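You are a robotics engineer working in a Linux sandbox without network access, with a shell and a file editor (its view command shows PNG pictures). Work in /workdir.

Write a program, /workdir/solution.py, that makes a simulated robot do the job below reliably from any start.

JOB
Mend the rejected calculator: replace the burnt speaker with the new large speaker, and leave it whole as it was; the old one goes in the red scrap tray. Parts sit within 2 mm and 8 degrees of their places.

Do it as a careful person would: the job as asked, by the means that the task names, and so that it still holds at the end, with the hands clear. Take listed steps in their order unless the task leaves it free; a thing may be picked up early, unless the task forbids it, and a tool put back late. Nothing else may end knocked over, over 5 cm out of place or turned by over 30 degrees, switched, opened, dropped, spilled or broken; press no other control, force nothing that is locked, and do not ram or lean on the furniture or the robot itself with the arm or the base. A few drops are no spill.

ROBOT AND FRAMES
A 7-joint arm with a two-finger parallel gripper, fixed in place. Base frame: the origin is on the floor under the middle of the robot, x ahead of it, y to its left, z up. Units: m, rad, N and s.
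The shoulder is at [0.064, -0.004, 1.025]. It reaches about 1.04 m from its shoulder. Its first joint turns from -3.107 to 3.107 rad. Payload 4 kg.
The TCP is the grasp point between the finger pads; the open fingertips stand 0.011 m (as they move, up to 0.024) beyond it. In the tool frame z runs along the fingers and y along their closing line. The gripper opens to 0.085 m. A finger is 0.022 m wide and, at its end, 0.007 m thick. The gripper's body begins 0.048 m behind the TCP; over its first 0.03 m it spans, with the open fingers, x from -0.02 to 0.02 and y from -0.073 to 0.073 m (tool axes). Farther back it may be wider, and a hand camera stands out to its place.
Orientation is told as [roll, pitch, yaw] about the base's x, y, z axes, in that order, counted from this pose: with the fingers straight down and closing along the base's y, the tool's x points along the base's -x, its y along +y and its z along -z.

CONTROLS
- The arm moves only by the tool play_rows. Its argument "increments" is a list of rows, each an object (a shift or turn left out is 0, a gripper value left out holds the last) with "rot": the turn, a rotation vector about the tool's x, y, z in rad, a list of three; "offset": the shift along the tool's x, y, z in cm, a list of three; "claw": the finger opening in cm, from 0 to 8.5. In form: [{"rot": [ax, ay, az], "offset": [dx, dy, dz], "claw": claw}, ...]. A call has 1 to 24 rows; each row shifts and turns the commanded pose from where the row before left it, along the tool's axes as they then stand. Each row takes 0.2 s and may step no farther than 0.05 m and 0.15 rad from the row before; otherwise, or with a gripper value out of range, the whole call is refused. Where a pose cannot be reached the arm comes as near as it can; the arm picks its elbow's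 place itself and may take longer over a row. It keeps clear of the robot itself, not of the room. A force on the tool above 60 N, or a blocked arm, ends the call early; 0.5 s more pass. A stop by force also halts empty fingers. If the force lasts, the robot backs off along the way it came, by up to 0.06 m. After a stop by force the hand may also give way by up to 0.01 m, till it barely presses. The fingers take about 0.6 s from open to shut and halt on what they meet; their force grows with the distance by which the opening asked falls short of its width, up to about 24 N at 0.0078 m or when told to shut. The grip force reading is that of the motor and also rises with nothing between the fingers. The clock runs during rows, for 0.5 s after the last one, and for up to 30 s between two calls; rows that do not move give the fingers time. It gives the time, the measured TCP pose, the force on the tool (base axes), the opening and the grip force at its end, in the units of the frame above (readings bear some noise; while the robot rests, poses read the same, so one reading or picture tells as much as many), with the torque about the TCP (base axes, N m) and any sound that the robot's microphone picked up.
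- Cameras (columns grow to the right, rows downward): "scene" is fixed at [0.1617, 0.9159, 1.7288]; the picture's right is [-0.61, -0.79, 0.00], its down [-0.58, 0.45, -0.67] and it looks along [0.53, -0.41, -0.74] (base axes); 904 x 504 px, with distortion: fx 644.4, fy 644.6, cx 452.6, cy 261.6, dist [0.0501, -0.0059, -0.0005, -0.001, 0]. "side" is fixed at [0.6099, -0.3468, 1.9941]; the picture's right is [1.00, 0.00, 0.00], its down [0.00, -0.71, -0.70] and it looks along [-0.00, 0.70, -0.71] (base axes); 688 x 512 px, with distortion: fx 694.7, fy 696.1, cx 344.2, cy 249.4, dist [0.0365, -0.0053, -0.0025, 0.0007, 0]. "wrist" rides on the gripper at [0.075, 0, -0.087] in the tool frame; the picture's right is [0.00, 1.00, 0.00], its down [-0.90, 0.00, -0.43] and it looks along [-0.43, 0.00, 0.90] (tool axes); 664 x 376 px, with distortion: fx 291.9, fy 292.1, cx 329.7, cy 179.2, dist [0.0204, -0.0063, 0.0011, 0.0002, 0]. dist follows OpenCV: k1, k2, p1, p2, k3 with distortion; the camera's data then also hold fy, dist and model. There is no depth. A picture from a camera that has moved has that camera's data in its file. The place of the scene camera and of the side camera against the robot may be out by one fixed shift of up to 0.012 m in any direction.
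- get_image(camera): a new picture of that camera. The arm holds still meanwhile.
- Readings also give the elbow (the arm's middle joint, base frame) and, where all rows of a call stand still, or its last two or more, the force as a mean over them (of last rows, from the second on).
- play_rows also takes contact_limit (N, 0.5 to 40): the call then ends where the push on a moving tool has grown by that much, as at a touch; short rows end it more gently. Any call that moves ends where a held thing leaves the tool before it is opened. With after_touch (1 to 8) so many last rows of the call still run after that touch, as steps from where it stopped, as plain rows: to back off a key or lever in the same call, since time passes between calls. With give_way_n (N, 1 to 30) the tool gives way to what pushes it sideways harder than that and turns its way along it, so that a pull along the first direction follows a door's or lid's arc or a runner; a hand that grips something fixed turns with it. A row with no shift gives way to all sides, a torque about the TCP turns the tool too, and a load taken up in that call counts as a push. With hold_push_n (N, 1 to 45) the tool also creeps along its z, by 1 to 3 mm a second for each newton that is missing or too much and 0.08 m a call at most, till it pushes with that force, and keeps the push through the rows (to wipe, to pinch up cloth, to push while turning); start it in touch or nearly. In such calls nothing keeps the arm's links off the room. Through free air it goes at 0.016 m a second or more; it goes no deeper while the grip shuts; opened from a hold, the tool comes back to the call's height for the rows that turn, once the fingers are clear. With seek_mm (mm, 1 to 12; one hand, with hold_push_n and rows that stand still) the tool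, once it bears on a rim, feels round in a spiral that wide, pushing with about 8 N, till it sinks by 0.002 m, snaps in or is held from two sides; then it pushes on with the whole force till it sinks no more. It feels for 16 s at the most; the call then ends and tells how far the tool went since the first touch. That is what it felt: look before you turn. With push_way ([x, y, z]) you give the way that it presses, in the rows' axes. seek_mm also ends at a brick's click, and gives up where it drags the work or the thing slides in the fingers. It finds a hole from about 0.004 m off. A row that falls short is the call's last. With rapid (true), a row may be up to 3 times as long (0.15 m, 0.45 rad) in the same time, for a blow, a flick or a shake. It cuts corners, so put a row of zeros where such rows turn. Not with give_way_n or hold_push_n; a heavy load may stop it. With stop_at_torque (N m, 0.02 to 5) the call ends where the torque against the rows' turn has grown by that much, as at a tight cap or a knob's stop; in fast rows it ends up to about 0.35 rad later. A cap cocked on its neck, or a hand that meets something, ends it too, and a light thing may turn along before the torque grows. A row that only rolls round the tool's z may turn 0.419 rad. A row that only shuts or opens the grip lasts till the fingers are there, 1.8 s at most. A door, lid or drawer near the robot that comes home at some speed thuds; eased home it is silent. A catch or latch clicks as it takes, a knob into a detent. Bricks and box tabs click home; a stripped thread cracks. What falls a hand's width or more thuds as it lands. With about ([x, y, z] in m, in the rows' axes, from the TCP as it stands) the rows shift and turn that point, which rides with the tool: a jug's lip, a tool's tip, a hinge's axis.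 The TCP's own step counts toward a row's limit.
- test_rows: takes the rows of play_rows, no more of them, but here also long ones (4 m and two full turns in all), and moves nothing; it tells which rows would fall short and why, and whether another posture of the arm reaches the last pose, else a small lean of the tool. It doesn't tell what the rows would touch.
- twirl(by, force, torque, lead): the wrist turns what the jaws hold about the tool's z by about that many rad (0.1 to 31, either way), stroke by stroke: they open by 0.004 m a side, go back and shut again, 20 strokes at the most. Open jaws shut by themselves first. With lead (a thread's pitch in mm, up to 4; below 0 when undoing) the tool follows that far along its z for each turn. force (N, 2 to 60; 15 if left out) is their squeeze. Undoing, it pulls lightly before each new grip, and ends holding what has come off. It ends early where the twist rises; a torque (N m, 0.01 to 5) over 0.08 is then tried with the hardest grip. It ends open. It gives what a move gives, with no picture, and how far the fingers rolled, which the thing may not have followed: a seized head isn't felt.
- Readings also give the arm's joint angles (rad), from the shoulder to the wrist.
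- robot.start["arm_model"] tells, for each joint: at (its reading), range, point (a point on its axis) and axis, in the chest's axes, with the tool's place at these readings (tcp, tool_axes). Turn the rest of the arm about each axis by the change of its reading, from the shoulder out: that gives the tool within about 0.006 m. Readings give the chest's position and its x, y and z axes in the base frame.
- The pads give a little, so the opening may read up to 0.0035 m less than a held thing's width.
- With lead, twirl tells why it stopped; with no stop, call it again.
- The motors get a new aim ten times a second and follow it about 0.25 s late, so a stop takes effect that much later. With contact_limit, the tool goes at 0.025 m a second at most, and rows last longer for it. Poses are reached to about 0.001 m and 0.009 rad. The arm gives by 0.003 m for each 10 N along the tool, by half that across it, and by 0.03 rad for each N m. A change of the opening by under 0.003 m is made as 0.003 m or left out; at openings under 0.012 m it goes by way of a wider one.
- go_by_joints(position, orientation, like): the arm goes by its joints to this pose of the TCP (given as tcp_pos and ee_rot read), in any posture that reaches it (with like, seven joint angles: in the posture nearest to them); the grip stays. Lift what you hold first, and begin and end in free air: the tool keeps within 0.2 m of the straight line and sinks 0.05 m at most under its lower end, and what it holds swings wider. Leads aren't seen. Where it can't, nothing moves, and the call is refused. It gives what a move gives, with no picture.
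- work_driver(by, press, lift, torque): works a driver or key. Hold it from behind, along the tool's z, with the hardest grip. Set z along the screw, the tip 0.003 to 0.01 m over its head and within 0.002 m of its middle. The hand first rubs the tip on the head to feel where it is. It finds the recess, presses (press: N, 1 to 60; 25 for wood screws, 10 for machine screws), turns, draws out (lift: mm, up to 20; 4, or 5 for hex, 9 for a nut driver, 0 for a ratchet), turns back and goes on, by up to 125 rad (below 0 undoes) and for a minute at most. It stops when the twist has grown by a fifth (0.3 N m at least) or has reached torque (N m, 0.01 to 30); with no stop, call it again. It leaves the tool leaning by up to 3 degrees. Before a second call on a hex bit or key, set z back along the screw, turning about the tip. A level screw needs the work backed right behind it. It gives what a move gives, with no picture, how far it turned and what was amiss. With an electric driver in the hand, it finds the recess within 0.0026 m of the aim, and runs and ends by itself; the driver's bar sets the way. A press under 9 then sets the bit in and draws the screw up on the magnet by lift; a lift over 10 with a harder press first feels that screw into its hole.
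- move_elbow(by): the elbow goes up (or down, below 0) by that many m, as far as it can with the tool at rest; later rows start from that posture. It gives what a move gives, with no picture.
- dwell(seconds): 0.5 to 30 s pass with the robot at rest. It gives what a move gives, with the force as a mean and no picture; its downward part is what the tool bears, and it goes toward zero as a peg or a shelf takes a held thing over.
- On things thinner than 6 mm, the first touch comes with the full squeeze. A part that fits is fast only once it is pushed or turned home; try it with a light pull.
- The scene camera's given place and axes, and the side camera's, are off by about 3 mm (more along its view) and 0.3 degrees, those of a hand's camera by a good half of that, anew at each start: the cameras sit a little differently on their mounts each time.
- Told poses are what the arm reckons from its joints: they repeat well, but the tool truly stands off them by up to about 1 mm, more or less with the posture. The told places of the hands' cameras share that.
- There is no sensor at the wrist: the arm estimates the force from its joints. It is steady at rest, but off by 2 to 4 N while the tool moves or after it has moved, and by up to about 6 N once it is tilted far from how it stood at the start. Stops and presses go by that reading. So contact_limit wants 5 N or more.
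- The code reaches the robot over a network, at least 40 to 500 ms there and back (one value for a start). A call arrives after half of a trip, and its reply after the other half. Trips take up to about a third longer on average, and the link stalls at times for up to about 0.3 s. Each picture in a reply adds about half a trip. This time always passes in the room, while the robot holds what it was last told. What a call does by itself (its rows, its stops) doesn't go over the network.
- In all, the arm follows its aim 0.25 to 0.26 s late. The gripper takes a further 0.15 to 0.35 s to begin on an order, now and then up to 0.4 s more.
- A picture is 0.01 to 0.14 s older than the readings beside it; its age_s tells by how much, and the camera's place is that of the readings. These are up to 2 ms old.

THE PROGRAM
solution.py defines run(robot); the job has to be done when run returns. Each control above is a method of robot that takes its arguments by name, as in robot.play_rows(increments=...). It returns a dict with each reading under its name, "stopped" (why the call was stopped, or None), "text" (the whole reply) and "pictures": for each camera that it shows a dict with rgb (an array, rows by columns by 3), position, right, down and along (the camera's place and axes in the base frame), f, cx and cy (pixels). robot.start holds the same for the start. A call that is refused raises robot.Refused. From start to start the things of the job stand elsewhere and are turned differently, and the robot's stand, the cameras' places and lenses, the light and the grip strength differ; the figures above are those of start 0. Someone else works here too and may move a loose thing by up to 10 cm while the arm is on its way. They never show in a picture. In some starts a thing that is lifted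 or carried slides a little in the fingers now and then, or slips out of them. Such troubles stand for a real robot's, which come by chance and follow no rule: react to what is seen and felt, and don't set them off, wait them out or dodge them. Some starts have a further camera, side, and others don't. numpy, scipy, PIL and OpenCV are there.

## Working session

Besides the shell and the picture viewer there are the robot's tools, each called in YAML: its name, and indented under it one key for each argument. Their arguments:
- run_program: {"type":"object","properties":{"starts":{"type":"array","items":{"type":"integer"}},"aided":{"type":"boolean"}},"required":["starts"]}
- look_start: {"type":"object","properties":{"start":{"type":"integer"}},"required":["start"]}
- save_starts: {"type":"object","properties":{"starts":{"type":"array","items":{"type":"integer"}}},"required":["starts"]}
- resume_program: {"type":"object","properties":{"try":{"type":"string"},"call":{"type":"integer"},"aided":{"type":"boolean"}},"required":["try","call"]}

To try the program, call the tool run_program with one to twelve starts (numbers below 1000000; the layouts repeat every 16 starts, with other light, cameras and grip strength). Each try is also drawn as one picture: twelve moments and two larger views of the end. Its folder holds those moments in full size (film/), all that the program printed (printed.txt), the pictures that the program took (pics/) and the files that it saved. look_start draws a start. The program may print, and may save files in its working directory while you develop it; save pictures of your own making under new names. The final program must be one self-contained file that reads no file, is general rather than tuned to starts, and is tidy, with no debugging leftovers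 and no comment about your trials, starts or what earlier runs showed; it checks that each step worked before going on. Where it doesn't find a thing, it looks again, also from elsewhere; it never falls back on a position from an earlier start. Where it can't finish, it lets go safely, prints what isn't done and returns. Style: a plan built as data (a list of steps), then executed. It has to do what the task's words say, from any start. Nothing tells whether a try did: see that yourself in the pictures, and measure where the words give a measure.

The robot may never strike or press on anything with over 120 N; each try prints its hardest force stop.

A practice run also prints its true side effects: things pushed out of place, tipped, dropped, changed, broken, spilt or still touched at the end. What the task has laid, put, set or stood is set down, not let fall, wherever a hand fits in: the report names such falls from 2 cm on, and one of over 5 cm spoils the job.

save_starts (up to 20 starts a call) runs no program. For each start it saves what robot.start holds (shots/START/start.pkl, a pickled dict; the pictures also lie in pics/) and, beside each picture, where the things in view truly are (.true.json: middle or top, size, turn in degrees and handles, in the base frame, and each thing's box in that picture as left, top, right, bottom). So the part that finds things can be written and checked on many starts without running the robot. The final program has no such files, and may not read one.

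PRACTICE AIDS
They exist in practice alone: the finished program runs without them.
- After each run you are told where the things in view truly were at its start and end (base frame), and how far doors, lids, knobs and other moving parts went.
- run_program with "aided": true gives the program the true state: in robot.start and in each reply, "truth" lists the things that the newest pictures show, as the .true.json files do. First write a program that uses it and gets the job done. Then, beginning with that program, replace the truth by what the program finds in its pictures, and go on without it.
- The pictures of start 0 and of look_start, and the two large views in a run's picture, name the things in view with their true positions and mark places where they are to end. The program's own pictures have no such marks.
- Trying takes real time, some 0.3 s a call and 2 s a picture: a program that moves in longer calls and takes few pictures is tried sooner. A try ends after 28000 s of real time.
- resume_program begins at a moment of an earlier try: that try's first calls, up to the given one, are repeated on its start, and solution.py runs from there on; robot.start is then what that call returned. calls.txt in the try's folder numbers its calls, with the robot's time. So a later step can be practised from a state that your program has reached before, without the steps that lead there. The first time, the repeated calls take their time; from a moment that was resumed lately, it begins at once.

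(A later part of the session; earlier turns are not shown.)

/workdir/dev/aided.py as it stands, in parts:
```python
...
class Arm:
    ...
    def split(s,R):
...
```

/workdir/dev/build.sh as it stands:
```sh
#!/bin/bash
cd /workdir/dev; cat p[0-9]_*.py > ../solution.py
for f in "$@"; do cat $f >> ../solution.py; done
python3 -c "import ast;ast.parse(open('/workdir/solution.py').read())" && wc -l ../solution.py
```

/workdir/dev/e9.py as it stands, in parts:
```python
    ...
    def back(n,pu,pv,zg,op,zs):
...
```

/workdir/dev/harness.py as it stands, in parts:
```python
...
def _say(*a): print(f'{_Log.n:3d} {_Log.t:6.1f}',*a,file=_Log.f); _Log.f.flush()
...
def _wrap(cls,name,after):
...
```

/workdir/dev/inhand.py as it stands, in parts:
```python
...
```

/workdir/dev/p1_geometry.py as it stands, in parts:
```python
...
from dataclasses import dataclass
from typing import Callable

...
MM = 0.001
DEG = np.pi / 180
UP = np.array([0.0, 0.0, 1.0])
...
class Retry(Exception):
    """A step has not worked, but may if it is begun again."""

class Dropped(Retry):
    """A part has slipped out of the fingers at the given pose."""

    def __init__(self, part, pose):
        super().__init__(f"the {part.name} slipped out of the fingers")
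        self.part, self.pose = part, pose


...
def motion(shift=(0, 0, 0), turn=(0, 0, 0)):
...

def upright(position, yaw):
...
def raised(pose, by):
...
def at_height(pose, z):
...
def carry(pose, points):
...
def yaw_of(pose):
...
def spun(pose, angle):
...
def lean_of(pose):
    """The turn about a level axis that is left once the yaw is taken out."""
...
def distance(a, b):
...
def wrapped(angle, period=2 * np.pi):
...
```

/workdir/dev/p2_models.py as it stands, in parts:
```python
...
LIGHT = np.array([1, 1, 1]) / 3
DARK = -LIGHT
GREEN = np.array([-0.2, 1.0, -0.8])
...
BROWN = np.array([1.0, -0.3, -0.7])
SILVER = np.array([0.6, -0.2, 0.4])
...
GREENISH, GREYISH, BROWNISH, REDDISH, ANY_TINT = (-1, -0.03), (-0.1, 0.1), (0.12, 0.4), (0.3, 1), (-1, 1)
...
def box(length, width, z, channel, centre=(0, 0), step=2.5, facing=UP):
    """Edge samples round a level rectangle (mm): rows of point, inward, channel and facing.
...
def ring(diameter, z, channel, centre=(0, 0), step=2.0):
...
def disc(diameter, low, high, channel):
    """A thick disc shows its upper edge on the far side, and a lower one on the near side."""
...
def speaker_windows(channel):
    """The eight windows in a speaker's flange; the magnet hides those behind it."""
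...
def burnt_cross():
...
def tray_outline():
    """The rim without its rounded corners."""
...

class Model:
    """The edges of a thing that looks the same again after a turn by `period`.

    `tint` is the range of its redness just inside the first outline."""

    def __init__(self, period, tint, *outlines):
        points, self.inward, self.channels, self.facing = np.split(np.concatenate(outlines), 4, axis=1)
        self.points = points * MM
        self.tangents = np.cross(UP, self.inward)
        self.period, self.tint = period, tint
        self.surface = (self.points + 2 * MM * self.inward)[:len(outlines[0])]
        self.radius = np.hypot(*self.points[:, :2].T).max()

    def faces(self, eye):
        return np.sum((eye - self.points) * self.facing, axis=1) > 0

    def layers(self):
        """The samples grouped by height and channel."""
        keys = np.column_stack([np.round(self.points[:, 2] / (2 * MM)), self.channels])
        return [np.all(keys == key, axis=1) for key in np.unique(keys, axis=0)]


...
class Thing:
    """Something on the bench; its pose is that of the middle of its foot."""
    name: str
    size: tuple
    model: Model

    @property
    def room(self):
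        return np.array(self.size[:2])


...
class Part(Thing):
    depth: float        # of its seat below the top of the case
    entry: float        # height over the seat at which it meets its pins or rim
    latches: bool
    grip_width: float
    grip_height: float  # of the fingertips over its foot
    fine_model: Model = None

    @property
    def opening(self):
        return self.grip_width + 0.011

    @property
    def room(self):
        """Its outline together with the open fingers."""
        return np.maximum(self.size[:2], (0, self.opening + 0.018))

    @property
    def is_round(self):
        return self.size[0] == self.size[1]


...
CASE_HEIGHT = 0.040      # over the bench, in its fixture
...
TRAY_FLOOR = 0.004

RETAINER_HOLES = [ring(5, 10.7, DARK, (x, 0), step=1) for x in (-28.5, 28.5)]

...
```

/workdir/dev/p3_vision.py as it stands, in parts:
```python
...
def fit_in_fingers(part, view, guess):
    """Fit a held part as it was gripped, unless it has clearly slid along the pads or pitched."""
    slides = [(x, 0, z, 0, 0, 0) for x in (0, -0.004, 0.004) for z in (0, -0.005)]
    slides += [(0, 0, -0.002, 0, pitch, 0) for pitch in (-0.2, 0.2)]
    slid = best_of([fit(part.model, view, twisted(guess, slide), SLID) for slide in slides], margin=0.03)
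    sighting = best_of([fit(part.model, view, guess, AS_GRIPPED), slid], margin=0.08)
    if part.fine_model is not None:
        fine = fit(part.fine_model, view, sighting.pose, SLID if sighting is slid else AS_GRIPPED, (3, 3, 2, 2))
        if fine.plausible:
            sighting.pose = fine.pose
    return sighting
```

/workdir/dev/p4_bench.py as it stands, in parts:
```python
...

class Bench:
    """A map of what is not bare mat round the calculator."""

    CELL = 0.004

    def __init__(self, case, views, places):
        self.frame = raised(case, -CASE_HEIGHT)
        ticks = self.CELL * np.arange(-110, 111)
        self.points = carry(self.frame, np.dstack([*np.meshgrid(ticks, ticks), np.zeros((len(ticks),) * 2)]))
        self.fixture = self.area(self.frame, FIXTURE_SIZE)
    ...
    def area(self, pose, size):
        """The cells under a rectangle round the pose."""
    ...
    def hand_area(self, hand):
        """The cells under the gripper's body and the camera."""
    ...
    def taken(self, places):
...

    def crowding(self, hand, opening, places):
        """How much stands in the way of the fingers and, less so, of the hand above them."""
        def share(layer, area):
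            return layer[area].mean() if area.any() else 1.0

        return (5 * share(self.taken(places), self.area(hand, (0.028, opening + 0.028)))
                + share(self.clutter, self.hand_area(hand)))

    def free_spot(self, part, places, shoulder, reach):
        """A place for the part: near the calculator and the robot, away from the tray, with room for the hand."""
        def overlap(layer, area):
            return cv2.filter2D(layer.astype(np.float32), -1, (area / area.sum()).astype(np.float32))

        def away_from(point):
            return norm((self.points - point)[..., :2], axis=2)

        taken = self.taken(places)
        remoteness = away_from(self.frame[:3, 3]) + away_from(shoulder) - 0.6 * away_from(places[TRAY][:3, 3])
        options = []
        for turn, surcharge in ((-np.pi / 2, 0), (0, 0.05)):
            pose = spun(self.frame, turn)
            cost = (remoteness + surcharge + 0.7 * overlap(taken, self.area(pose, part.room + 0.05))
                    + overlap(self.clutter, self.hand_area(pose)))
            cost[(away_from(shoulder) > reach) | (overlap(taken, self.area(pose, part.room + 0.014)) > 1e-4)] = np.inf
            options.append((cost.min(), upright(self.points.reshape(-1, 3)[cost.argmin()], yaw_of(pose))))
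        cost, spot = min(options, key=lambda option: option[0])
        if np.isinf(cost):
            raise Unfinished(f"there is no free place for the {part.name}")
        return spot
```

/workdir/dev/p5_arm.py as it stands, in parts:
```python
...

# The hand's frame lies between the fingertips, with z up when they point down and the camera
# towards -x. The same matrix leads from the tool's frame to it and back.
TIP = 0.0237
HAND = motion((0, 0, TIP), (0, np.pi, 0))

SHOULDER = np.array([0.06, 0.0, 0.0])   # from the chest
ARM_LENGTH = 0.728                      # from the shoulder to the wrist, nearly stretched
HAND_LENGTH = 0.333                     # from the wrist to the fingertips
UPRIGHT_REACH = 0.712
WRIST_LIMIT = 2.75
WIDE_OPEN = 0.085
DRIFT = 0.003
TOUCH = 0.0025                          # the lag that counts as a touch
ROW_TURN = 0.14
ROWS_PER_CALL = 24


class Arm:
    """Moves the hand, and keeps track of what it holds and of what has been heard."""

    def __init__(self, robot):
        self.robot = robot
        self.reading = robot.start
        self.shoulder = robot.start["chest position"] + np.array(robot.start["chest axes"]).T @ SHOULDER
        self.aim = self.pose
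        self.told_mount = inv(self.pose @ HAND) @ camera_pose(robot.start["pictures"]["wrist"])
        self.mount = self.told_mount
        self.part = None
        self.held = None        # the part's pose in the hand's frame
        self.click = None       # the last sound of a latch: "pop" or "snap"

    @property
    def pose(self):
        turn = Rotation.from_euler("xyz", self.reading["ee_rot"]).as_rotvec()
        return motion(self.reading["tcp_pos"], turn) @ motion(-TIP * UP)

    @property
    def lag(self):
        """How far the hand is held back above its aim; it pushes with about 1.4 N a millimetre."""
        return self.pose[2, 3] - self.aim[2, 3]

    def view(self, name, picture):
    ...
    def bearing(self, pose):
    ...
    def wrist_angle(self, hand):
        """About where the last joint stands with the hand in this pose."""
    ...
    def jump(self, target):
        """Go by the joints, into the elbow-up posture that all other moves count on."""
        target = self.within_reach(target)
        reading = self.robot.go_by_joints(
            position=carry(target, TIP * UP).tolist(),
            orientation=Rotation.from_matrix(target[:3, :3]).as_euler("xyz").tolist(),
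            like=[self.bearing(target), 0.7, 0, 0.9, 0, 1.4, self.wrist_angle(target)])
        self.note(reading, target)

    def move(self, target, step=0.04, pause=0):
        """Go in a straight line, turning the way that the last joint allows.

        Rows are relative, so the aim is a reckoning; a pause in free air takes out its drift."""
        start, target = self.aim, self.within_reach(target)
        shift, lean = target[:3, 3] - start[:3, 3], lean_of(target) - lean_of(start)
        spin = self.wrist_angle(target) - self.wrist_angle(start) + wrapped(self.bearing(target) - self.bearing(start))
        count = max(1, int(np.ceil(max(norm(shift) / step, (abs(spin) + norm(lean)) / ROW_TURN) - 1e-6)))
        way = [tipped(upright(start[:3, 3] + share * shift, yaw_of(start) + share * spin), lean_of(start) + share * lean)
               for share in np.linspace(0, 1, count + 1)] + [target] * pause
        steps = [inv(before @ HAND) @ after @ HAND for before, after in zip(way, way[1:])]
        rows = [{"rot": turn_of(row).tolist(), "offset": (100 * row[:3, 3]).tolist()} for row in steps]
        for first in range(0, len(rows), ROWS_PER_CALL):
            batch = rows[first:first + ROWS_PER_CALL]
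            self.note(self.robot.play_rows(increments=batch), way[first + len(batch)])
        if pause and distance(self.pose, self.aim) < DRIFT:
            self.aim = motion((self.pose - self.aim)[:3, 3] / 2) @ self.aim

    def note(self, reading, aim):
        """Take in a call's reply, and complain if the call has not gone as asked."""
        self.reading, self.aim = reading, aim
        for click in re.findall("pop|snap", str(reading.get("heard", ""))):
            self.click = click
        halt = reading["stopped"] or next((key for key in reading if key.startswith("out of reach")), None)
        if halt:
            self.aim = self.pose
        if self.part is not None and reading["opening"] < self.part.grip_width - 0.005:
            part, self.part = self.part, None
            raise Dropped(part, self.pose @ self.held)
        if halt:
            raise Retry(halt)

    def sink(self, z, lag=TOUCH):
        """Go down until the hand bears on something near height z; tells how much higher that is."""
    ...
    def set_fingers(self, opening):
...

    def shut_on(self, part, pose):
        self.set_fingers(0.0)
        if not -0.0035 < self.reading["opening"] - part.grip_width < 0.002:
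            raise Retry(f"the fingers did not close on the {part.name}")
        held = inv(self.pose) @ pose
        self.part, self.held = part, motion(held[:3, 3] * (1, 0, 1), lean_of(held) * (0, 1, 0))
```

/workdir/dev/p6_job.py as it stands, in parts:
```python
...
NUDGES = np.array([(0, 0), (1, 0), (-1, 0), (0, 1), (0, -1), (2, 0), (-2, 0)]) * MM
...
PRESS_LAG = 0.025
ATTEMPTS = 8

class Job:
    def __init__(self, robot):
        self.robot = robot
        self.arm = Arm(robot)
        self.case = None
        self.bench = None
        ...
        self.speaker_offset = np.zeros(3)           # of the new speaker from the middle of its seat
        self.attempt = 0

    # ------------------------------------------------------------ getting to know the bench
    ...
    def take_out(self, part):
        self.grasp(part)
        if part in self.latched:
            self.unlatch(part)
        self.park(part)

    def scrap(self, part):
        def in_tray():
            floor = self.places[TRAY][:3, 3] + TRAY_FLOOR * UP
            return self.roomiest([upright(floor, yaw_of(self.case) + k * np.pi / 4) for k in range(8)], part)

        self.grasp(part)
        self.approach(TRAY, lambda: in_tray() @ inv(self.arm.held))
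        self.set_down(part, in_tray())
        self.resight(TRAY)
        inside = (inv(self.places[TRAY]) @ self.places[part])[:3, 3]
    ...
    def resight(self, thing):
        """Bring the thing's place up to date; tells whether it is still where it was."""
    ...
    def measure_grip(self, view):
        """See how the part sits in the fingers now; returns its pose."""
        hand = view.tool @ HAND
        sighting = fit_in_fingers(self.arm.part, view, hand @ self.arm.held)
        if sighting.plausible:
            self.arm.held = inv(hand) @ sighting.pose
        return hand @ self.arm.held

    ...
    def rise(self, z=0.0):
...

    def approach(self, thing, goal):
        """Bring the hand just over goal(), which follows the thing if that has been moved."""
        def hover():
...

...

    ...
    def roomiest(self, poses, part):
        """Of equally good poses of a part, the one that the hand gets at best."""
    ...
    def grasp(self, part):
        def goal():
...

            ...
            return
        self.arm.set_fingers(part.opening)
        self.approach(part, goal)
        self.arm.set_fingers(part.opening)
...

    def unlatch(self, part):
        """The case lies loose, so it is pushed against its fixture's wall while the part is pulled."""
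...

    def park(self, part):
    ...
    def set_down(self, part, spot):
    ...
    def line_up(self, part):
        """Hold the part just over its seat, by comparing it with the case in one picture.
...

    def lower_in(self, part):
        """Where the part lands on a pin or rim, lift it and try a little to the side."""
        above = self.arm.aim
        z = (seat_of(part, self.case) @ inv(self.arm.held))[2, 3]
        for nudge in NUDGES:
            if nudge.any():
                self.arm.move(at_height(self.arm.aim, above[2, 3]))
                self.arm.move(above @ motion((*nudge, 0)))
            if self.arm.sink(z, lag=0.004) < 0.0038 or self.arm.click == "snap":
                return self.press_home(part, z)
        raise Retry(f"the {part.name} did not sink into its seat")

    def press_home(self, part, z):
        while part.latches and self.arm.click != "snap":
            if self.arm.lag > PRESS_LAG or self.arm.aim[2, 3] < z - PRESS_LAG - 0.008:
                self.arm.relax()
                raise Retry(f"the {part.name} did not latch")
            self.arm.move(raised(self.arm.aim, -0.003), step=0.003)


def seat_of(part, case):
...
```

View /workdir/pics/z.png

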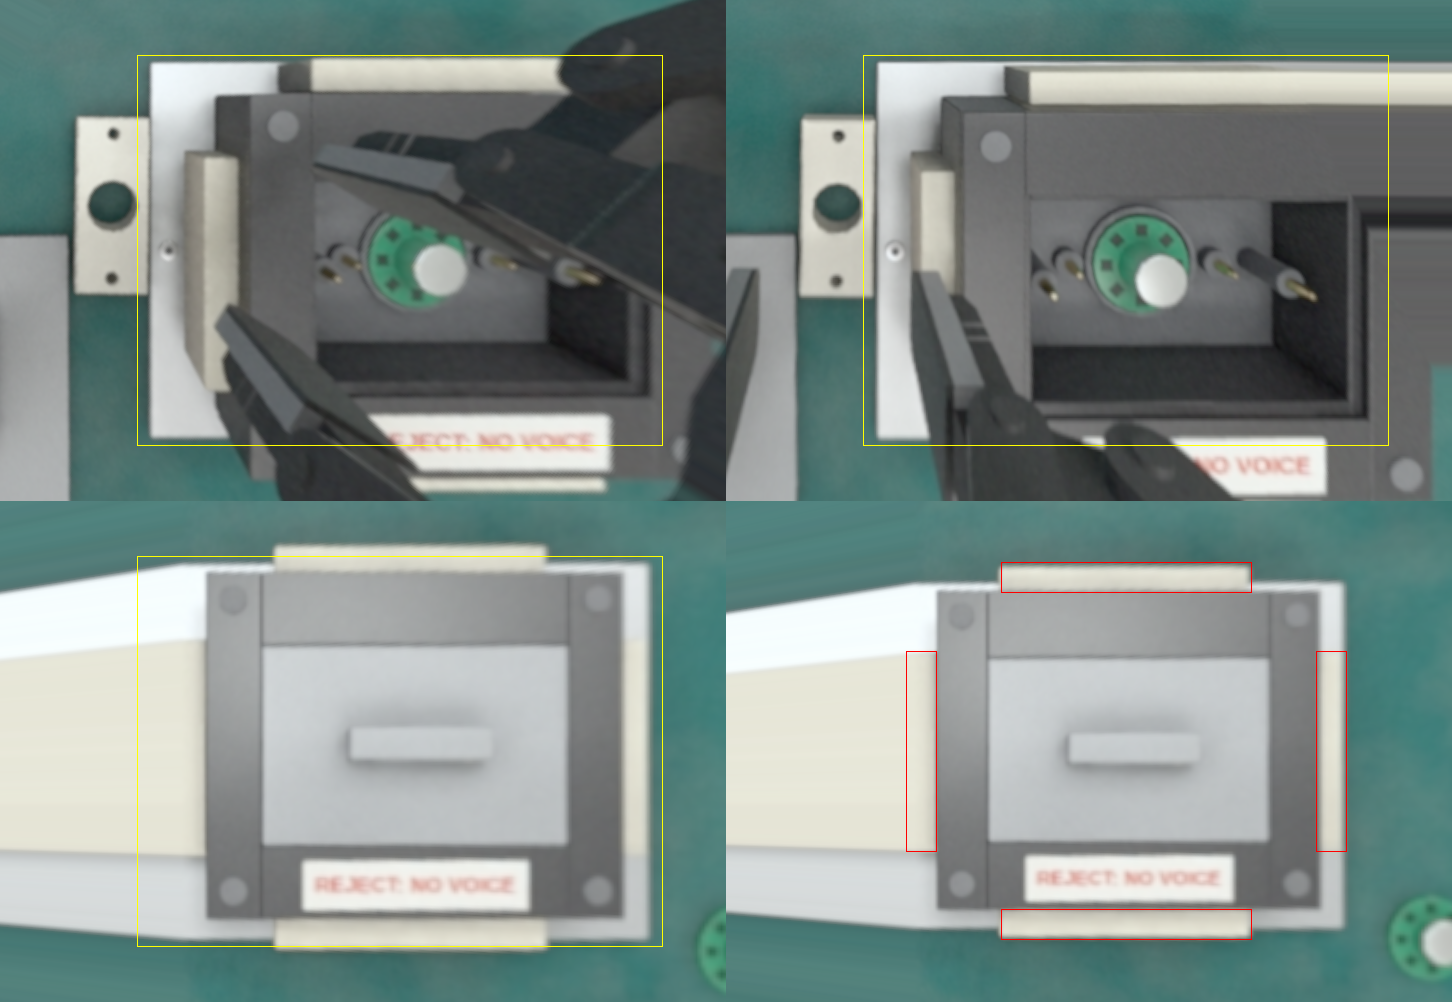

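```bash
cd /workdir/dev; mkdir -p old && cp p?_*.py old/ && python3 - <<'E'
import re
def sub(f,a,b,n=1):
    s=open(f).read(); assert s.count(a)>=1,(f,a); open(f,'w').write(s.replace(a,b) if n==0 else s.replace(a,b,n))
f='p2_models.py'
sub(f,'''    name: str
    size: tuple
    model: Model
''','''    name: str
    size: tuple
    blocks: np.ndarray
    model: Model
''')
sub(f,'''    depth: float        # of its seat below the top of the case
    entry: float        # height over the seat at which it meets its pins or rim
    latches: bool
    grip_width: float
    grip_height: float  # of the fingertips over its foot
    fine_model: Model = None

    @property
    def opening(self):
        return self.grip_width + 0.011
''','''    depth: float        # of its seat below the top of the case
    entry: float        # height over the seat at which it meets its pins or rim
    snug: float         # below this height over the seat it has passed them
    latches: bool
    grip_height: float  # of the fingertips over its foot
    fine_model: Model = None

    @property
    def handle(self):
        """Length and width of its last block, which is the one to take it by."""
        return 2 * self.blocks[-1, (1, 3)]

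    @property
    def opening(self):
        return self.handle[1] + SLACKS[0]
''')
sub(f,'''class Model:
''','''def blocks(*rows):
    """A body that is its own mirror image along x and y, as rows of x from, x to, y from, y to and top (mm)."""
    rows = np.array(rows) * MM
    rows[:, (0, 2)] = np.where(rows[:, (0, 2)] > 0, rows[:, (0, 2)], -np.inf)
    return rows


class Model:
''')
s=open(f).read(); i=s.index('RETAINER_HOLES =')
s=s[:i]+'''SLACKS = (0.011, 0.006)  # by which the fingers open wider than a part: as a rule, and where room is short

# The bench, the fixture's plate and walls, and the case's floor, walls and pins.
CASE_BLOCKS = blocks(
    (0, 900, 0, 900, -40), (0, 100, 0, 75, -35), (76, 88, 0, 40, -7), (0, 50, 63, 76, -7),
    (0, 75, 0, 63, -30), (52, 75, 0, 63, 0), (0, 75, 34, 63, 0), (25, 47, 0, 4, -8))
SPEAKER_BLOCKS = blocks((0, 17, 0, 17, 4), (0, 9, 0, 9, 14))
RETAINER_HOLES = [ring(5, 10.7, DARK, (x, 0), step=1) for x in (-28.5, 28.5)]

TRAY = Thing(
    "scrap tray", (0.110, 0.090, 0.025), blocks((0, 55, 0, 45, 4), (50, 56, 0, 46, 25), (0, 56, 40, 46, 25)),
    Model(np.pi, REDDISH, tray_outline()))
HATCH = Part(
    "hatch", (0.109, 0.071, 0.016), blocks((0, 55, 0, 36, 4), (0, 25, 0, 6, 16)),
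    Model(np.pi, GREYISH, box(108.8, 70.8, 3.9, LIGHT), box(49, 11, 16, LIGHT, step=6)),
    depth=0.004, entry=0.004, snug=0.0017, latches=True, grip_height=0.0048)
BOARD = Part(
    "voice board", (0.098, 0.036, 0.010), blocks((0, 49, 0, 18, 3), (0, 16, 0, 8, 10)),
    Model(np.pi, GREENISH, box(97.9, 35.6, 2.2, GREEN), box(31.8, 15.6, 10, SILVER, step=4),
          *(box(3.1, 3.9, 2.6, BROWN, (x, y), step=4) for x in range(-30, 31, 6) for y in (-14.1, 14.1)),
          *(box(10.6, 8.4, 3, -GREEN, (x, 0), step=4) for x in (-27, 27)),
          *(ring(5.3, 2.5, -GREEN, (x, 0)) for x in (-43.1, 43.1))),
    depth=0.014, entry=0.008, snug=0.0038, latches=True, grip_height=0.0038)
RETAINER = Part(
    "retainer", (0.068, 0.028, 0.010), blocks((0, 34, 0, 14, 10)),
    Model(np.pi, GREYISH, box(68.1, 27.8, 10.3, LIGHT, step=2), ring(20.2, 10.5, DARK), *RETAINER_HOLES),
    depth=0.026, entry=0.010, snug=0.0038, latches=True, grip_height=0.0018,
    fine_model=Model(np.pi, ANY_TINT, *RETAINER_HOLES))
BURNT_SPEAKER = Part(
    "burnt speaker", (0.036, 0.036, 0.014), SPEAKER_BLOCKS,
    Model(np.pi / 2, BROWNISH, ring(17.8, 14, BROWN, step=1.5), *burnt_cross(), *speaker_windows(DARK)),
    depth=0.030, entry=0.005, snug=0.0015, latches=False, grip_height=0.0048)
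NEW_SPEAKER = Part(
    "new speaker", (0.036, 0.036, 0.014), SPEAKER_BLOCKS,
    Model(np.pi / 4, GREENISH, *disc(35.8, 3, 3.8, GREEN), ring(17.6, 14, SILVER), *speaker_windows(-GREEN)),
    depth=0.030, entry=0.005, snug=0.0015, latches=False, grip_height=0.0048,
    fine_model=Model(np.pi / 4, ANY_TINT, ring(35.8, 3.9, GREEN), *speaker_windows(-GREEN)))


'''
open(f,'w').write(s)

f='p3_vision.py'
sub(f,"        if fine.plausible:\n","        if fine.match > 0.5:\n")

f='p4_bench.py'
sub(f,'''        return (5 * share(self.taken(places), self.area(hand, (0.028, opening + 0.028)))
                + share(self.clutter, self.hand_area(hand)))
''','''        return (5 * share(self.taken(places), self.area(hand, (0.028, opening + 0.028)))
                + share(self.clutter, self.hand_area(hand)))
''')
s=open(f).read()
i=s.index('    def crowding'); j=s.index('    def free_spot')
s=s[:i]+'''    def cluttered(self, points):
        """The share of the points that lie over clutter."""
        middle = len(self.clutter) // 2
        columns, rows, _ = np.clip(np.round(carry(inv(self.frame), points) / self.CELL).astype(int), -middle, middle).T
        return self.clutter[rows + middle, columns + middle].mean()

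    def crowding(self, hand, opening, places):
        """How much is in the way of the hand in this pose; a millimetre of overlap counts as one."""
        fingers, palm = carry(hand, finger_points(opening)), carry(hand, PALM_POINTS)
        bodies = [(CASE_BLOCKS, raised(self.frame, CASE_HEIGHT))] + [(thing.blocks, pose) for thing, pose in places.items()]
        overlap = max(depth_in(body, carry(inv(pose), np.vstack([fingers, palm]))) for body, pose in bodies)
        return max(overlap + CLEARANCE, 0) / MM + 3 * self.cluttered(fingers) + self.cluttered(palm)

'''+s[j:]
s=s.replace('''class Bench:
''','''# The hand's frame lies between the fingertips, with z up when they point down and the camera
# towards -x. A finger's back stands this far out from its pad at these heights.
FINGER_BACK = np.array([(0, 0), (7, 0), (8, 8), (12, 12), (14, 22), (22, 39), (44, 51)]) * MM
PALM_POINTS = np.array([(x, y, 62) for x in (-20, 20) for y in range(-72, 73, 12)]
                       + [(x, y, 85) for x in range(-110, -29, 16) for y in range(-40, 41, 16)]) * MM
CLEARANCE = 0.0015


def finger_points(opening):
    """Points on the underside of both fingers, in the hand's frame."""
    outwards = np.arange(0, FINGER_BACK[-1, 0], 2 * MM)
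    return np.array([(x, side * (opening / 2 + y), z) for x in np.linspace(-0.011, 0.011, 5) for side in (-1, 1)
                     for y, z in zip(outwards, np.interp(outwards, *FINGER_BACK.T))])


def depth_in(body, points):
    """How deep the deepest point lies in one of the body's blocks; below zero if all are outside."""
    x, y, z = np.abs(points[:, :1]), np.abs(points[:, 1:2]), points[:, 2:]
    x_from, x_to, y_from, y_to, top = body.T
    return np.min([x - x_from, x_to - x, y - y_from, y_to - y, top - z], axis=0).max()


@dataclass
class Grip:
    """A way to take a part. Only a plain one serves to put it in."""
    hand: np.ndarray    # in the part's frame
    width: float
    opening: float
    oddness: float

    @property
    def plain(self):
        return self.oddness < 1


def grips_of(part):
    """The plain grip first, then the same from other sides, off the middle, higher up and less widely open."""
    grips = []
    turns = np.arange(0, 2 * np.pi, np.pi / 4 if part.is_round else np.pi / 2)
    for turn, share, lift, slack in product(turns, (0, -0.35, 0.35, -0.7, 0.7), (0, 0.0035), SLACKS):
        square = abs(wrapped(turn, part.model.period)) < DEG
        length, width = part.handle if square else part.handle[::-1]
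        hand = upright((0, 0, part.grip_height + lift), turn) @ motion((share * length / 2, 0, 0))
        oddness = (not square or share != 0 or lift > 0) + abs(share) + 100 * lift + 0.5 * (slack < SLACKS[0])
        grips.append(Grip(hand, width, width + slack, oddness))
    return grips


class Bench:
''')
open(f,'w').write(s)
sub('p1_geometry.py','from typing import Callable','from itertools import product\nfrom typing import Callable')

f='p5_arm.py'
sub(f,'''# The hand's frame lies between the fingertips, with z up when they point down and the camera
# towards -x. The same matrix leads from the tool's frame to it and back.
TIP = 0.0237
HAND = motion((0, 0, TIP), (0, np.pi, 0))
''','''TIP = 0.0237
HAND = motion((0, 0, TIP), (0, np.pi, 0))   # leads from the tool's frame to the hand's, and back
''')
sub(f,'''ROW_TURN = 0.14
''','''GUARD = 10.0                            # newtons at which a guarded move ends
ROW_TURN = 0.14
''')
sub(f,'''        self.held = None        # the part's pose in the hand's frame
''','''        self.grip = None
        self.held = None        # the part's pose in the hand's frame
''')
sub(f,'''        reading = self.robot.go_by_joints(
            position=carry(target, TIP * UP).tolist(),
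            orientation=Rotation.from_matrix(target[:3, :3]).as_euler("xyz").tolist(),
            like=[self.bearing(target), 0.7, 0, 0.9, 0, 1.4, self.wrist_angle(target)])
        self.note(reading, target)

    def move(self, target, step=0.04, pause=0):''','''        try:
            reading = self.robot.go_by_joints(
                position=carry(target, TIP * UP).tolist(),
                orientation=Rotation.from_matrix(target[:3, :3]).as_euler("xyz").tolist(),
                like=[self.bearing(target), 0.7, 0, 0.9, 0, 1.4, self.wrist_angle(target)])
        except self.robot.Refused:
            self.move(target, pause=1)
        else:
            self.note(reading, target)

    def move(self, target, step=0.04, pause=0, guarded=False):''')
sub(f,'''        for first in range(0, len(rows), ROWS_PER_CALL):
            batch = rows[first:first + ROWS_PER_CALL]
            self.note(self.robot.play_rows(increments=batch), way[first + len(batch)])
''','''        limit = {"contact_limit": GUARD} if guarded else {}
        for first in range(0, len(rows), ROWS_PER_CALL):
            batch = rows[first:first + ROWS_PER_CALL]
            self.note(self.robot.play_rows(increments=batch, **limit), way[first + len(batch)])
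''')
sub(f,'self.part.grip_width - 0.005','self.grip.width - 0.005')
s=open(f).read(); i=s.index('    def shut_on')
s=s[:i]+'''    def shut_on(self, part, grip, pose):
        """The pads centre the part and square it up, but leave it free to slide and pitch."""
        self.set_fingers(0.0)
        if not -0.0035 < self.reading["opening"] - grip.width < 0.002:
            raise Retry(f"the fingers did not close on the {part.name}")
        held = inv(self.pose) @ pose
        turn = wrapped(-yaw_of(grip.hand), part.model.period)
        self.part, self.grip = part, grip
        self.held = spun(motion(held[:3, 3] * (1, 0, 1), lean_of(held) * (0, 1, 0)), turn)


'''
open(f,'w').write(s)

f='p6_job.py'
sub(f,'ATTEMPTS = 8','ATTEMPTS = 12')
sub(f,'''        self.attempt = 0
''','''        self.missed = []        # poses of the hand at which a grip has failed
        self.attempt = 0
''')
sub(f,'''        def in_tray():
            floor = self.places[TRAY][:3, 3] + TRAY_FLOOR * UP
            return self.roomiest([upright(floor, yaw_of(self.case) + k * np.pi / 4) for k in range(8)], part)

        self.grasp(part)
        self.approach(TRAY, lambda: in_tray() @ inv(self.arm.held))
        self.set_down(part, in_tray())
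''','''        self.grasp(part)
        spots = [upright(TRAY_FLOOR * UP, turn) for turn in np.arange(0, 2 * np.pi, np.pi / 4)]
        spot = min(spots, key=lambda spot: self.awkwardness(
            part, self.places[TRAY] @ spot @ inv(self.arm.held), self.arm.grip.opening))
        self.approach(TRAY, spot @ inv(self.arm.held))
        self.set_down(part, self.places[TRAY] @ spot)
''')
sub(f,'''            self.grasp(part)
            self.line_up(part)
''','''            self.grasp(part)
            if not self.arm.grip.plain:
                self.park(part)
                raise Retry(f"the {part.name} has to be taken afresh")
            self.line_up(part)
''')
sub(f,'''        hand = view.tool @ HAND
        sighting = fit_in_fingers(self.arm.part, view, hand @ self.arm.held)
        if sighting.plausible:
            self.arm.held = inv(hand) @ sighting.pose
''','''        hand = view.tool @ HAND
        sighting = fit_in_fingers(self.arm.part, view, hand @ self.arm.held)
        if sighting.plausible and self.arm.grip.plain:
            self.arm.held = inv(hand) @ sighting.pose
''')
s=open(f).read(); i=s.index('    def approach'); j=s.index('    def unlatch')
s=s[:i]+'''    def approach(self, thing, hand):
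        """Come just over a pose given in the thing's frame, making sure on the way that it is still there."""
        for move in (self.travel, lambda pose: self.arm.move(pose, step=0.02, pause=1, guarded=True)):
            move(self.places[thing] @ hand @ motion((0, 0, thing.size[2] + 0.006)))
            if not self.resight(thing):
                raise Moved(f"the {thing.name} is not where it was")

    def others(self, *things):
        return {thing: pose for thing, pose in self.places.items() if thing not in things}

    def awkwardness(self, part, hand, opening):
        """How badly the hand gets at a part in this pose."""
        misses = sum(distance(hand, miss) < 0.004 and abs(wrapped(yaw_of(hand) - yaw_of(miss), np.pi)) < 0.2
                     for miss in self.missed)
        return (self.bench.crowding(hand, opening, self.others(part)) + 0.8 * misses
                + 10 * (abs(self.arm.wrist_angle(hand)) > WRIST_LIMIT)
                + 0.1 * abs(wrapped(yaw_of(hand) - yaw_of(self.case) * part.is_round
                                    - yaw_of(self.places[part]) * (not part.is_round))))

    def choose_grip(self, part):
        grips = grips_of(part)
        if part in self.latched:
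            return grips[0]
        return min(grips, key=lambda grip: grip.oddness + self.awkwardness(
            part, self.places[part] @ grip.hand, grip.opening))

    def grasp(self, part):
        if self.arm.part is not None:
            return
        grip = self.choose_grip(part)
        self.rise()
        self.arm.set_fingers(grip.opening)
        try:
            self.approach(part, grip.hand)
            self.arm.set_fingers(grip.opening)
            self.arm.move(self.places[part] @ grip.hand, step=0.008, pause=1, guarded=True)
            if self.arm.lag > 0.004:
                raise Retry(f"the fingers met something over the {part.name}")
            self.arm.shut_on(part, grip, self.places[part])
        except Moved:
            raise
        except Retry:
            self.missed.append(self.places[part] @ grip.hand)
            self.arm.set_fingers(grip.opening)
            raise

'''+s[j:]
s=s.replace('''        self.arm.set_fingers(part.opening)
        self.rise(self.places[part]''','''        self.arm.set_fingers(self.arm.grip.opening)
        self.rise(self.places[part]''')
i=s.index('    def lower_in'); j=s.index('    def press_home')
s=s[:i]+'''    def lower_in(self, part):
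        """Where the part lands on a pin or rim, lift it and try a little to the side.

        If it is nowhere as low as expected, a second round settles for the lowest place of the first."""
        above = self.arm.aim
        z = (seat_of(part, self.case) @ inv(self.arm.held))[2, 3]
        snug, gaps = part.snug, []
        for nudge in [*NUDGES, *NUDGES]:
            if len(gaps) == len(NUDGES):
                snug = min(min(gaps) + 0.0005, part.snug + 0.003)
            if gaps:
                self.arm.move(at_height(self.arm.aim, above[2, 3]))
                self.arm.move(above @ motion((*nudge, 0)))
            gaps.append(self.arm.sink(z, lag=0.004))
            if gaps[-1] < snug or self.arm.click == "snap":
                return self.press_home(part, z)
        raise Retry(f"the {part.name} did not sink into its seat")

'''+s[j:]
open(f,'w').write(s)
sub('p1_geometry.py','''class Dropped(Retry):''','''class Moved(Retry):
    """A thing has turned up in another place than the one that the hand was making for."""


class Dropped(Retry):''')
E
grep -n "grip_width\|roomiest\|pose_to_grip\|self.fixture" p*.py; cat x_unlatch.py | head -30
```

```text
p4_bench.py:60:        self.fixture = self.area(self.frame, FIXTURE_SIZE)
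p4_bench.py:90:        return np.any([self.clutter, self.fixture, *(self.area(pose, thing.room) for thing, pose in places.items())],

STRATS=[(8,0,0),(12,0,0),(16,0,0),(8,1,0),(12,.5,0),(-12,0,0),(-12,.5,0),(12,0,.4),(12,0,-.4),(8,0,0),(12,0,0),(16,0,0)]
_un=Job.unlatch
def xun(self,part):
    arm=self.arm
    for push,grow,roll in STRATS:
        arm.relax(); start=arm.aim; z0=arm.pose[2,3]; F0=np.array(arm.reading['contact_force']); arm.sounds=''; rise=0; Fl=0; trace=[]
        for k,pull in enumerate(np.arange(0,0.0201,0.002)):
            p=push*MM+np.sign(push)*grow*pull
            arm.move(start@motion((0,p,pull),(roll*k*DEG,0,0)),step=0.004)
            F=np.array(arm.reading['contact_force'])-F0
            if 'pop' in arm.sounds: break
            rise=arm.pose[2,3]-z0; trace.append(f'{np.hypot(*F[:2]):.0f}/{F[2]:.0f}')
            if rise>0.004: break
        pop='pop' in arm.sounds
        print(part.name[:5],push,grow,roll,'POP' if pop else '---',f'pull {pull*1e3:.0f} rise {rise*1e3:.1f}',' '.join(trace[:1]+trace[-2:]))
        arm.move(raised(start,max(pull,0.006) if part is HATCH else 0.004),pause=1)
        arm.sounds=''
        arm.move(start,step=0.004)
        if pop:
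            try: self.press_home(part,z0)
            except Retry as e:
                print(e); break
    else: pass
    arm.relax()
    try: _un(self,part)
    except Retry as e: print(e)
Job.unlatch=xun
PLAN[7:]=[]
SAVE=False
```

```bash
cd /workdir; for r in 017_start102 019_start107 020_start117 018_start101 018_start103; do echo == $r; grep -B3 -A9 "EXC Dropped" runs/$r/log.txt | grep -E "arm|find|EXC|resight" | cut -c1-150 | awk 'NR<=4 || /find|resight/' | head -7; done
cd dev; python3 - <<'E'
def sub(f,a,b,n=1):
    s=open(f).read(); assert s.count(a)>=1,(f,a); open(f,'w').write(s.replace(a,b,n))
sub('p6_job.py','''                + 0.1 * abs(wrapped(yaw_of(hand) - yaw_of(self.case) * part.is_round
                                    - yaw_of(self.places[part]) * (not part.is_round))))
''','''                + 0.1 * abs(wrapped(yaw_of(hand) - yaw_of(self.case))))
''')
sub('p4_bench.py','''        oddness = (not square or share != 0 or lift > 0) + abs(share) + 100 * lift + 0.5 * (slack < SLACKS[0])
''','''        oddness = ((not square or share != 0 or lift > 0) + abs(share) + 100 * lift + 0.5 * (slack < SLACKS[0])
                   + 0.4 * (turn > 0 and not part.is_round))
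''')
E
cat > x_flip.py <<'E'

_cg=Job.choose_grip
def cg(self,part):
    if part in self.latched:
        return next(g for g in grips_of(part) if abs(abs(yaw_of(g.hand))-np.pi)<0.1)
    return _cg(self,part)
Job.choose_grip=cg
E
cat >> harness.py <<'E'
_wrap(Job,'choose_grip',lambda s,g,p: _say(' grip',p.name,g.hand[:3,3]*1e3,f'turn {yaw_of(g.hand)/DEG:.0f} w {g.width*1e3:.0f} op {g.opening*1e3:.0f} odd {g.oddness:.2f} awk {s.awkwardness(p,s.places[p]@g.hand,g.opening):.2f}'))
E
./build.sh harness.py x_flip.py
```

```text
== 017_start102
 87  116.9    arm (1.5,-1.0,14.0 y0.1 l0.0,-0.1) lag 0.1 F[ 0.5 -0.4  1.1] op 28.0 q7 1.49  
 88  119.9    arm (-180.1,53.1,14.9 y-77.0 l-1.0,-0.1) lag 0.0 F[-0.7  0.1 -0.2] op 0.0 q7 -0.02  stopped in row 11: the held thing left the tool; the
 88  119.9 EXC Dropped the retainer slipped out of the fingers
 89  121.2    arm (-179.6,52.8,15.4 y-77.1 l-1.1,-0.1) lag 0.5 F[ 0.5  0.5 -0.1] op 38.7 q7 -0.02  
 92  123.6  find (-149.5,41.9,-40.0 y115.9 l-0.0,-0.0) m 1.00 s 0.73
 92  123.6  resight retainer False (-149.5,41.9,-40.0 y-64.1 l-0.0,-0.0) 
== 019_start107
 65   78.6    arm (-0.2,0.7,16.4 y-0.0 l-0.7,0.0) lag -0.2 F[ 0.5 -0.3 -1.6] op 16.1 q7 1.50  
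 66   81.2    arm (-196.2,-56.3,16.2 y-75.0 l-0.0,-0.3) lag 0.0 F[ 1.  -0.4 -0.7] op 0.0 q7 -0.04  stopped in row 11: the held thing left the tool; th
 66   81.2 EXC Dropped the voice board slipped out of the fingers
 67   82.3    arm (-196.4,-56.4,16.2 y-75.0 l-0.1,-0.2) lag -0.0 F[ 1.2  0.  -1. ] op 26.9 q7 -0.04  
 70   84.3  find (-195.1,-47.1,-36.0 y91.6 l-0.0,-0.0) m 0.88 s 0.98
 70   84.3  resight voice board False (-195.1,-47.1,-36.0 y-88.4 l-0.0,-0.0)  TRUE(-194.8,-47.6,-35.5 y-88.1 l t0)
== 020_start117
 89  119.4    arm (-216.1,64.8,-28.6 y-90.1 l0.2,-0.0) lag 0.0 F[0.2 0.3 1.2] op 0.0 q7 -0.33  stopped in row 3: the held thing left the tool; the com
 89  119.4 EXC Dropped the retainer slipped out of the fingers
 90  120.7    arm (-215.9,64.6,-28.8 y-90.1 l0.2,-0.0) lag -0.2 F[-0.1  0.1 -0.9] op 38.9 q7 -0.33  
 91  122.2    arm (-216.0,65.1,25.0 y-90.1 l0.2,-0.0) lag 0.0 F[-1.1  1.3 -1.2] op 38.9 q7 -0.34  
 93  123.2  resight retainer False (-215.5,63.5,-40.0 y-90.2 l0.0,-0.0) 
183  224.8  find (-115.8,18.9,-40.0 y89.2 l0.0,-0.0) m 0.99 s 1.00
183  224.8  resight retainer False (-115.8,18.9,-40.0 y-90.8 l0.0,-0.0) 
== 018_start101
345  351.9    arm (-0.2,-1.2,16.6 y0.1 l0.1,0.1) lag 0.5 F[ 0.9  2.7 -4.5] op 16.0 q7 1.29  
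346  353.4    arm (-86.0,-19.4,16.7 y-31.6 l0.1,-0.4) lag 0.0 F[ 0.9  0.6 -0.8] op 0.0 q7 0.66 pop stopped in row 5: the held thing left the tool; the
346  353.4 EXC Dropped the voice board slipped out of the fingers
347  354.7    arm (-86.3,-19.4,16.9 y-31.6 l0.2,-0.2) lag 0.2 F[ 0.2  1.6 -0.3] op 26.7 q7 0.67  
350  356.9  find (8.7,-52.3,8.5 y158.7 l11.1,-8.8) m 0.72 s 0.60
350  356.9  resight voice board False (8.7,-52.3,8.5 y-21.3 l11.1,-8.8) 
== 018_start103
148  149.6 EXC Retry something is in the way of the hatch
149  150.9    arm (-271.8,-60.3,19.3 y-90.0 l1.7,-0.0) lag -0.9 F[-0.8 -1.  -3.6] op 12.0 q7 -0.34  
150  153.9    arm (14.1,-54.2,20.9 y-90.0 l1.7,0.1) lag 0.0 F[ 0.5 -1.3  0.2] op 0.0 q7 0.18 pop stopped in row 11: the held thing left the tool; the 
150  153.9 EXC Dropped the hatch slipped out of the fingers
154  157.4  find (46.8,-0.8,-0.0 y90.0 l0.0,0.0) m 0.52 s 0.73
1335 ../solution.py
```

run_program:
  starts: [118,113]
  aided: true

```text
start 118: the program ran to its end; ended at 262 s after 220 calls; force stops 0; side effects: none; picture: runs/022_start118/film.png
truly, at the start (base frame, m): large speaker middle [0.52, 0.276, 0.767], turned -174.0 degrees; service hatch middle [0.463, 0.449, 0.804], turned -45.0 degrees; red scrap tray top [0.63, 0.329, 0.764], turned -173.0 degrees; scrap tray middle [0.63, 0.329, 0.772], turned -173.0 degrees
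truly, at the end (base frame, m): large speaker middle [0.464, 0.45, 0.777], turned -90.0 degrees; service hatch middle [0.464, 0.449, 0.804], turned 135.0 degrees; burnt speaker middle [0.629, 0.328, 0.771], turned -38.0 degrees; red scrap tray top [0.63, 0.329, 0.764], turned -173.0 degrees; rejected calculator middle [0.464, 0.449, 0.783], turned -45.0 degrees; scrap tray middle [0.63, 0.329, 0.772], turned -173.0 degrees; marker pen middle [0.643, 0.573, 0.769], turned -39.0 degrees; hand brush middle [0.7, 0.417, 0.799], turned -42.0 degrees; cross screwdriver middle [0.693, 0.623, 0.775], turned -49.0 degrees; pliers middle [0.745, 0.672, 0.768], turned -37.0 degrees; desk fan vanes middle [0.501, 0.842, 1.025], turned to 0.0 degrees (shut 0.0, open 180.0); desk fan speed dial middle [0.473, 0.837, 0.807], turned to 0.0 degrees (shut 0.0, open 120.0); desk fan middle [0.542, 0.85, 0.959], turned -80.0 degrees
truly, parts that move: desk fan vanes turns from 0 (shut) to 180 (open) degrees: 0 at the start, 0 to 0 on the way, 0 at the end; desk fan speed dial turns from 0 (shut) to 120 (open) degrees: 0 at the start, 0 to 0 on the way, 0 at the end
The calculator has its new speaker and is whole again; the burnt one is in the scrap tray.
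calls 220 pics 52 t 262 cpu 8

start 113: the program ran to its end; ended at 258 s after 209 calls; force stops 0; side effects: none; picture: runs/022_start113/film.png
truly, at the start (base frame, m): large speaker middle [0.623, 0.212, 0.767], turned -28.0 degrees; service hatch middle [0.534, 0.379, 0.804], turned -45.0 degrees; red scrap tray top [0.718, 0.144, 0.764], turned -72.0 degrees
truly, at the end (base frame, m): large speaker middle [0.534, 0.379, 0.777], turned -45.0 degrees; service hatch middle [0.534, 0.379, 0.804], turned 135.0 degrees; burnt speaker middle [0.716, 0.143, 0.771], turned -28.0 degrees; red scrap tray top [0.718, 0.144, 0.764], turned -72.0 degrees; rejected calculator middle [0.534, 0.379, 0.783], turned -45.0 degrees; marker pen middle [0.714, 0.502, 0.769], turned -39.0 degrees; hand brush middle [0.771, 0.347, 0.799], turned -42.0 degrees; cross screwdriver middle [0.763, 0.552, 0.775], turned -49.0 degrees; scrap tray middle [0.718, 0.144, 0.772], turned -72.0 degrees; pliers middle [0.816, 0.602, 0.768], turned -37.0 degrees; desk fan vanes middle [0.572, 0.772, 1.025], turned to 0.0 degrees (shut 0.0, open 180.0); desk fan speed dial middle [0.544, 0.767, 0.807], turned to 0.0 degrees (shut 0.0, open 120.0); desk fan middle [0.613, 0.779, 0.959], turned -80.0 degrees
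truly, parts that move: desk fan vanes turns from 0 (shut) to 180 (open) degrees: 0 at the start, 0 to 0 on the way, 0 at the end; desk fan speed dial turns from 0 (shut) to 120 (open) degrees: 0 at the start, 0 to 0 on the way, 0 at the end; top drawer unit drawer slides from 0 (shut) to 455 (open) mm: 0 at the start, 0 to 0 on the way, 0 at the end
The calculator has its new speaker and is whole again; the burnt one is in the scrap tray.
calls 209 pics 50 t 258 cpu 7
```

```bash
cd /workdir; python3 dev/summ.py '022*'; python3 dev/inhand.py '022*'; grep -h " grip \|snap\|EXC" runs/022*/log.txt | cut -c1-150
```

```text
022_start113 2.7 |H -0.3 |B -0.3 |R -0.6 |S 1.0 |n -0.1 |r 1.7 |b 0.9 |h 2.3 1.0
022_start118 -1.2 |H -0.2 |B 0.8 |R 0.8 |S f0.77 -0.2 |n 2.7 -0.2 |r 2.3 |b 2.1 |h 1.9 1.0
('hatch', np.False_) 3 mean [ 0.2 -0.2 -0.4] sd [0.4 0.4 0.2] max [0.5 0.6 0.7]
('hatch', np.True_) 2 mean [ 0.4 -0.2 -0.5] sd [0.1 0.2 0.1] max [0.5 0.4 0.6]
('new', np.False_) 4 mean [ 1.  -0.3 -0.5] sd [0.3 0.7 0.1] max [1.4 1.  0.6]
('new', np.True_) 2 mean [ 0.8  0.1 -0.6] sd [0.2 0.6 0.2] max [1.  0.6 0.8]
('retainer', np.False_) 3 mean [ 0.2  0.5 -0.2] sd [0.1 0.2 0.1] max [0.3 0.8 0.4]
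('retainer', np.True_) 2 mean [-0.2 -0.   0.8] sd [0.3 0.  0.9] max [0.5 0.1 1.7]
('voice', np.False_) 2 mean [0.1 0.1 0.6] sd [0.1 0.2 0.4] max [0.2 0.3 1. ]
('voice', np.True_) 2 mean [ 0.2 -0.   0.5] sd [0.1 0.  0.1] max [0.2 0.  0.6]
 89  123.8  grip burnt speaker [0.  0.  4.8] turn 0 w 18 op 29 odd 0.00 awk 0.00
111  147.7  grip new speaker [0.  0.  4.8] turn -45 w 18 op 29 odd 0.00 awk 0.05
133  170.6  grip retainer [0.  0.  1.8] turn 0 w 28 op 39 odd 0.00 awk 0.16
153  194.9    arm (0.7,1.1,-23.7 y-0.1 l0.3,-0.1) lag 11.9 F[-3.4 -3.7 19.2] op 28.1 q7 1.63 snap 
157  198.6  grip voice board [0.  0.  3.8] turn 0 w 16 op 27 odd 0.00 awk 0.16
176  222.3    arm (1.4,0.9,-10.2 y-0.0 l0.2,-0.0) lag 11.3 F[-2.3 -4.5 17.5] op 16.0 q7 1.62 snap 
180  225.7  grip hatch [0.  0.  4.8] turn 0 w 12 op 23 odd 0.00 awk 0.16
204  253.3    arm (1.4,1.1,0.7 y0.2 l-0.0,0.3) lag 14.0 F[-4.  -5.4 20.5] op 12.1 q7 1.63 snap 
 90  116.5  grip burnt speaker [0.  0.  4.8] turn 0 w 18 op 29 odd 0.00 awk 0.00
112  140.2  grip new speaker [0.  0.  4.8] turn -135 w 18 op 29 odd 0.00 awk 0.15
139  170.6  grip retainer [0.  0.  1.8] turn 0 w 28 op 39 odd 0.00 awk 0.17
161  196.4    arm (0.1,0.2,-24.4 y-0.2 l0.2,-0.4) lag 12.6 F[-4.2 -5.4 18.4] op 28.1 q7 1.49 snap 
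165  200.1  grip voice board [0.  0.  3.8] turn 0 w 16 op 27 odd 0.00 awk 0.16
185  224.6    arm (0.9,0.4,-10.4 y-0.3 l0.2,-0.2) lag 14.5 F[-5.8 -7.2 22.7] op 16.0 q7 1.49 snap 
189  228.0  grip hatch [0.  0.  4.8] turn 0 w 12 op 23 odd 0.00 awk 0.16
215  256.9    arm (0.7,0.3,0.9 y0.1 l-0.2,0.2) lag 13.2 F[-5.1 -6.2 19.2] op 12.2 q7 1.49 snap 
```

```bash
cd /workdir/dev; cat > window.py <<'E'
import sys,re,glob,numpy as np,cv2
R={}
v=lambda s: np.array([float(x) for x in re.findall(r'\((-?[\d.]+),(-?[\d.]+),(-?[\d.]+)',s)[0]])
for d in sorted(sum([glob.glob('/workdir/runs/'+a) for a in sys.argv[1:]],[])):
    run=int(d.split('/')[-1][:3]); st=''; est=None; prev=None;hand=None
    for l in open(d+'/log.txt'):
        w=l.split()
        if len(w)<3: continue
        if w[2]=='STEP': st=l; est=None
        if 'put the' not in st: continue
        if w[2]=='arm': prev,hand=hand,v(l)
        elif w[2]=='infingers': name=w[3]; p=v(l); h0=hand; est=None
        elif w[2]=='casefit' and 'p' in dir(): est=p-v(l)
        elif w[2]=='sink' and est is not None and abs(est[0])<5:
            e=est+prev-h0
            if name=='new':
                if run<20: continue
                if run==20: e[0]-=0.36
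            R.setdefault(name,[]).append((e[0],e[1],float(w[3])))
ims=[]
for k,lim in (('new',1.5),('retainer',4),('voice',4),('hatch',1.7)):
    r=np.array(R[k]); ok=r[:,2]<lim
    print(k,'ok',ok.sum(),r[ok,:2].mean(0).round(2),r[ok,:2].min(0).round(1),r[ok,:2].max(0).round(1),'miss',(~ok).sum(),r[~ok].round(1).tolist())
    im=np.full((400,400,3),255,np.uint8)
    for t in range(-2,3): cv2.line(im,(200+80*t,0),(200+80*t,400),(200,200,200) if t else (0,0,0)); cv2.line(im,(0,200+80*t),(400,200+80*t),(200,200,200) if t else (0,0,0))
    for (x,y,g),o in zip(r,ok): cv2.circle(im,(int(200+80*x),int(200-80*y)),4,(0,160,0) if o else (0,0,255),-1)
    cv2.putText(im,k,(5,20),0,0.7,(0,0,0),2); ims.append(im)
cv2.imwrite('/workdir/pics/z.png',np.hstack(ims))
E
python3 window.py '017*' '019*' '020*' '022*'
```

```text
new ok 10 [0.16 0.13] [-0.3 -0.5] [1.5 0.7] miss 21 [[-0.8, 0.7, 2.5], [-0.2, 0.6, 3.0], [-0.9, 1.1, 2.8], [-0.4, 0.6, 1.8], [-0.6, 0.5, 2.2], [-0.8, 0.2, 2.6], [-0.1, 0.6, 2.9], [-0.4, 0.6, 3.2], [0.1, 0.5, 2.8], [-0.1, 0.6, 3.0], [0.4, 0.6, 1.8], [-0.8, 1.1, 2.5], [-1.0, 0.5, 2.4], [0.1, 0.6, 2.6], [-0.1, 1.4, 2.9], [-0.4, 0.6, 2.9], [-0.9, 0.6, 3.2], [-0.2, 0.6, 2.6], [-0.2, 0.6, 2.6], [-1.1, 0.2, 2.6], [0.2, 0.9, 2.7]]
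retainer ok 19 [0.25 0.26] [-0.4 -0.4] [0.9 1. ] miss 2 [[0.2, 1.0, 9.9], [1.4, 0.5, 9.6]]
voice ok 19 [0.07 0.41] [-0.3 -0.1] [0.5 0.9] miss 0 []
hatch ok 19 [0.15 0.15] [-0.5 -0.3] [1.  0.6] miss 5 [[0.2, 0.9, 2.3], [0.1, 0.3, 1.9], [0.2, 0.4, 2.2], [0.2, 0.5, 2.3], [-0.2, 0.3, 1.9]]
```

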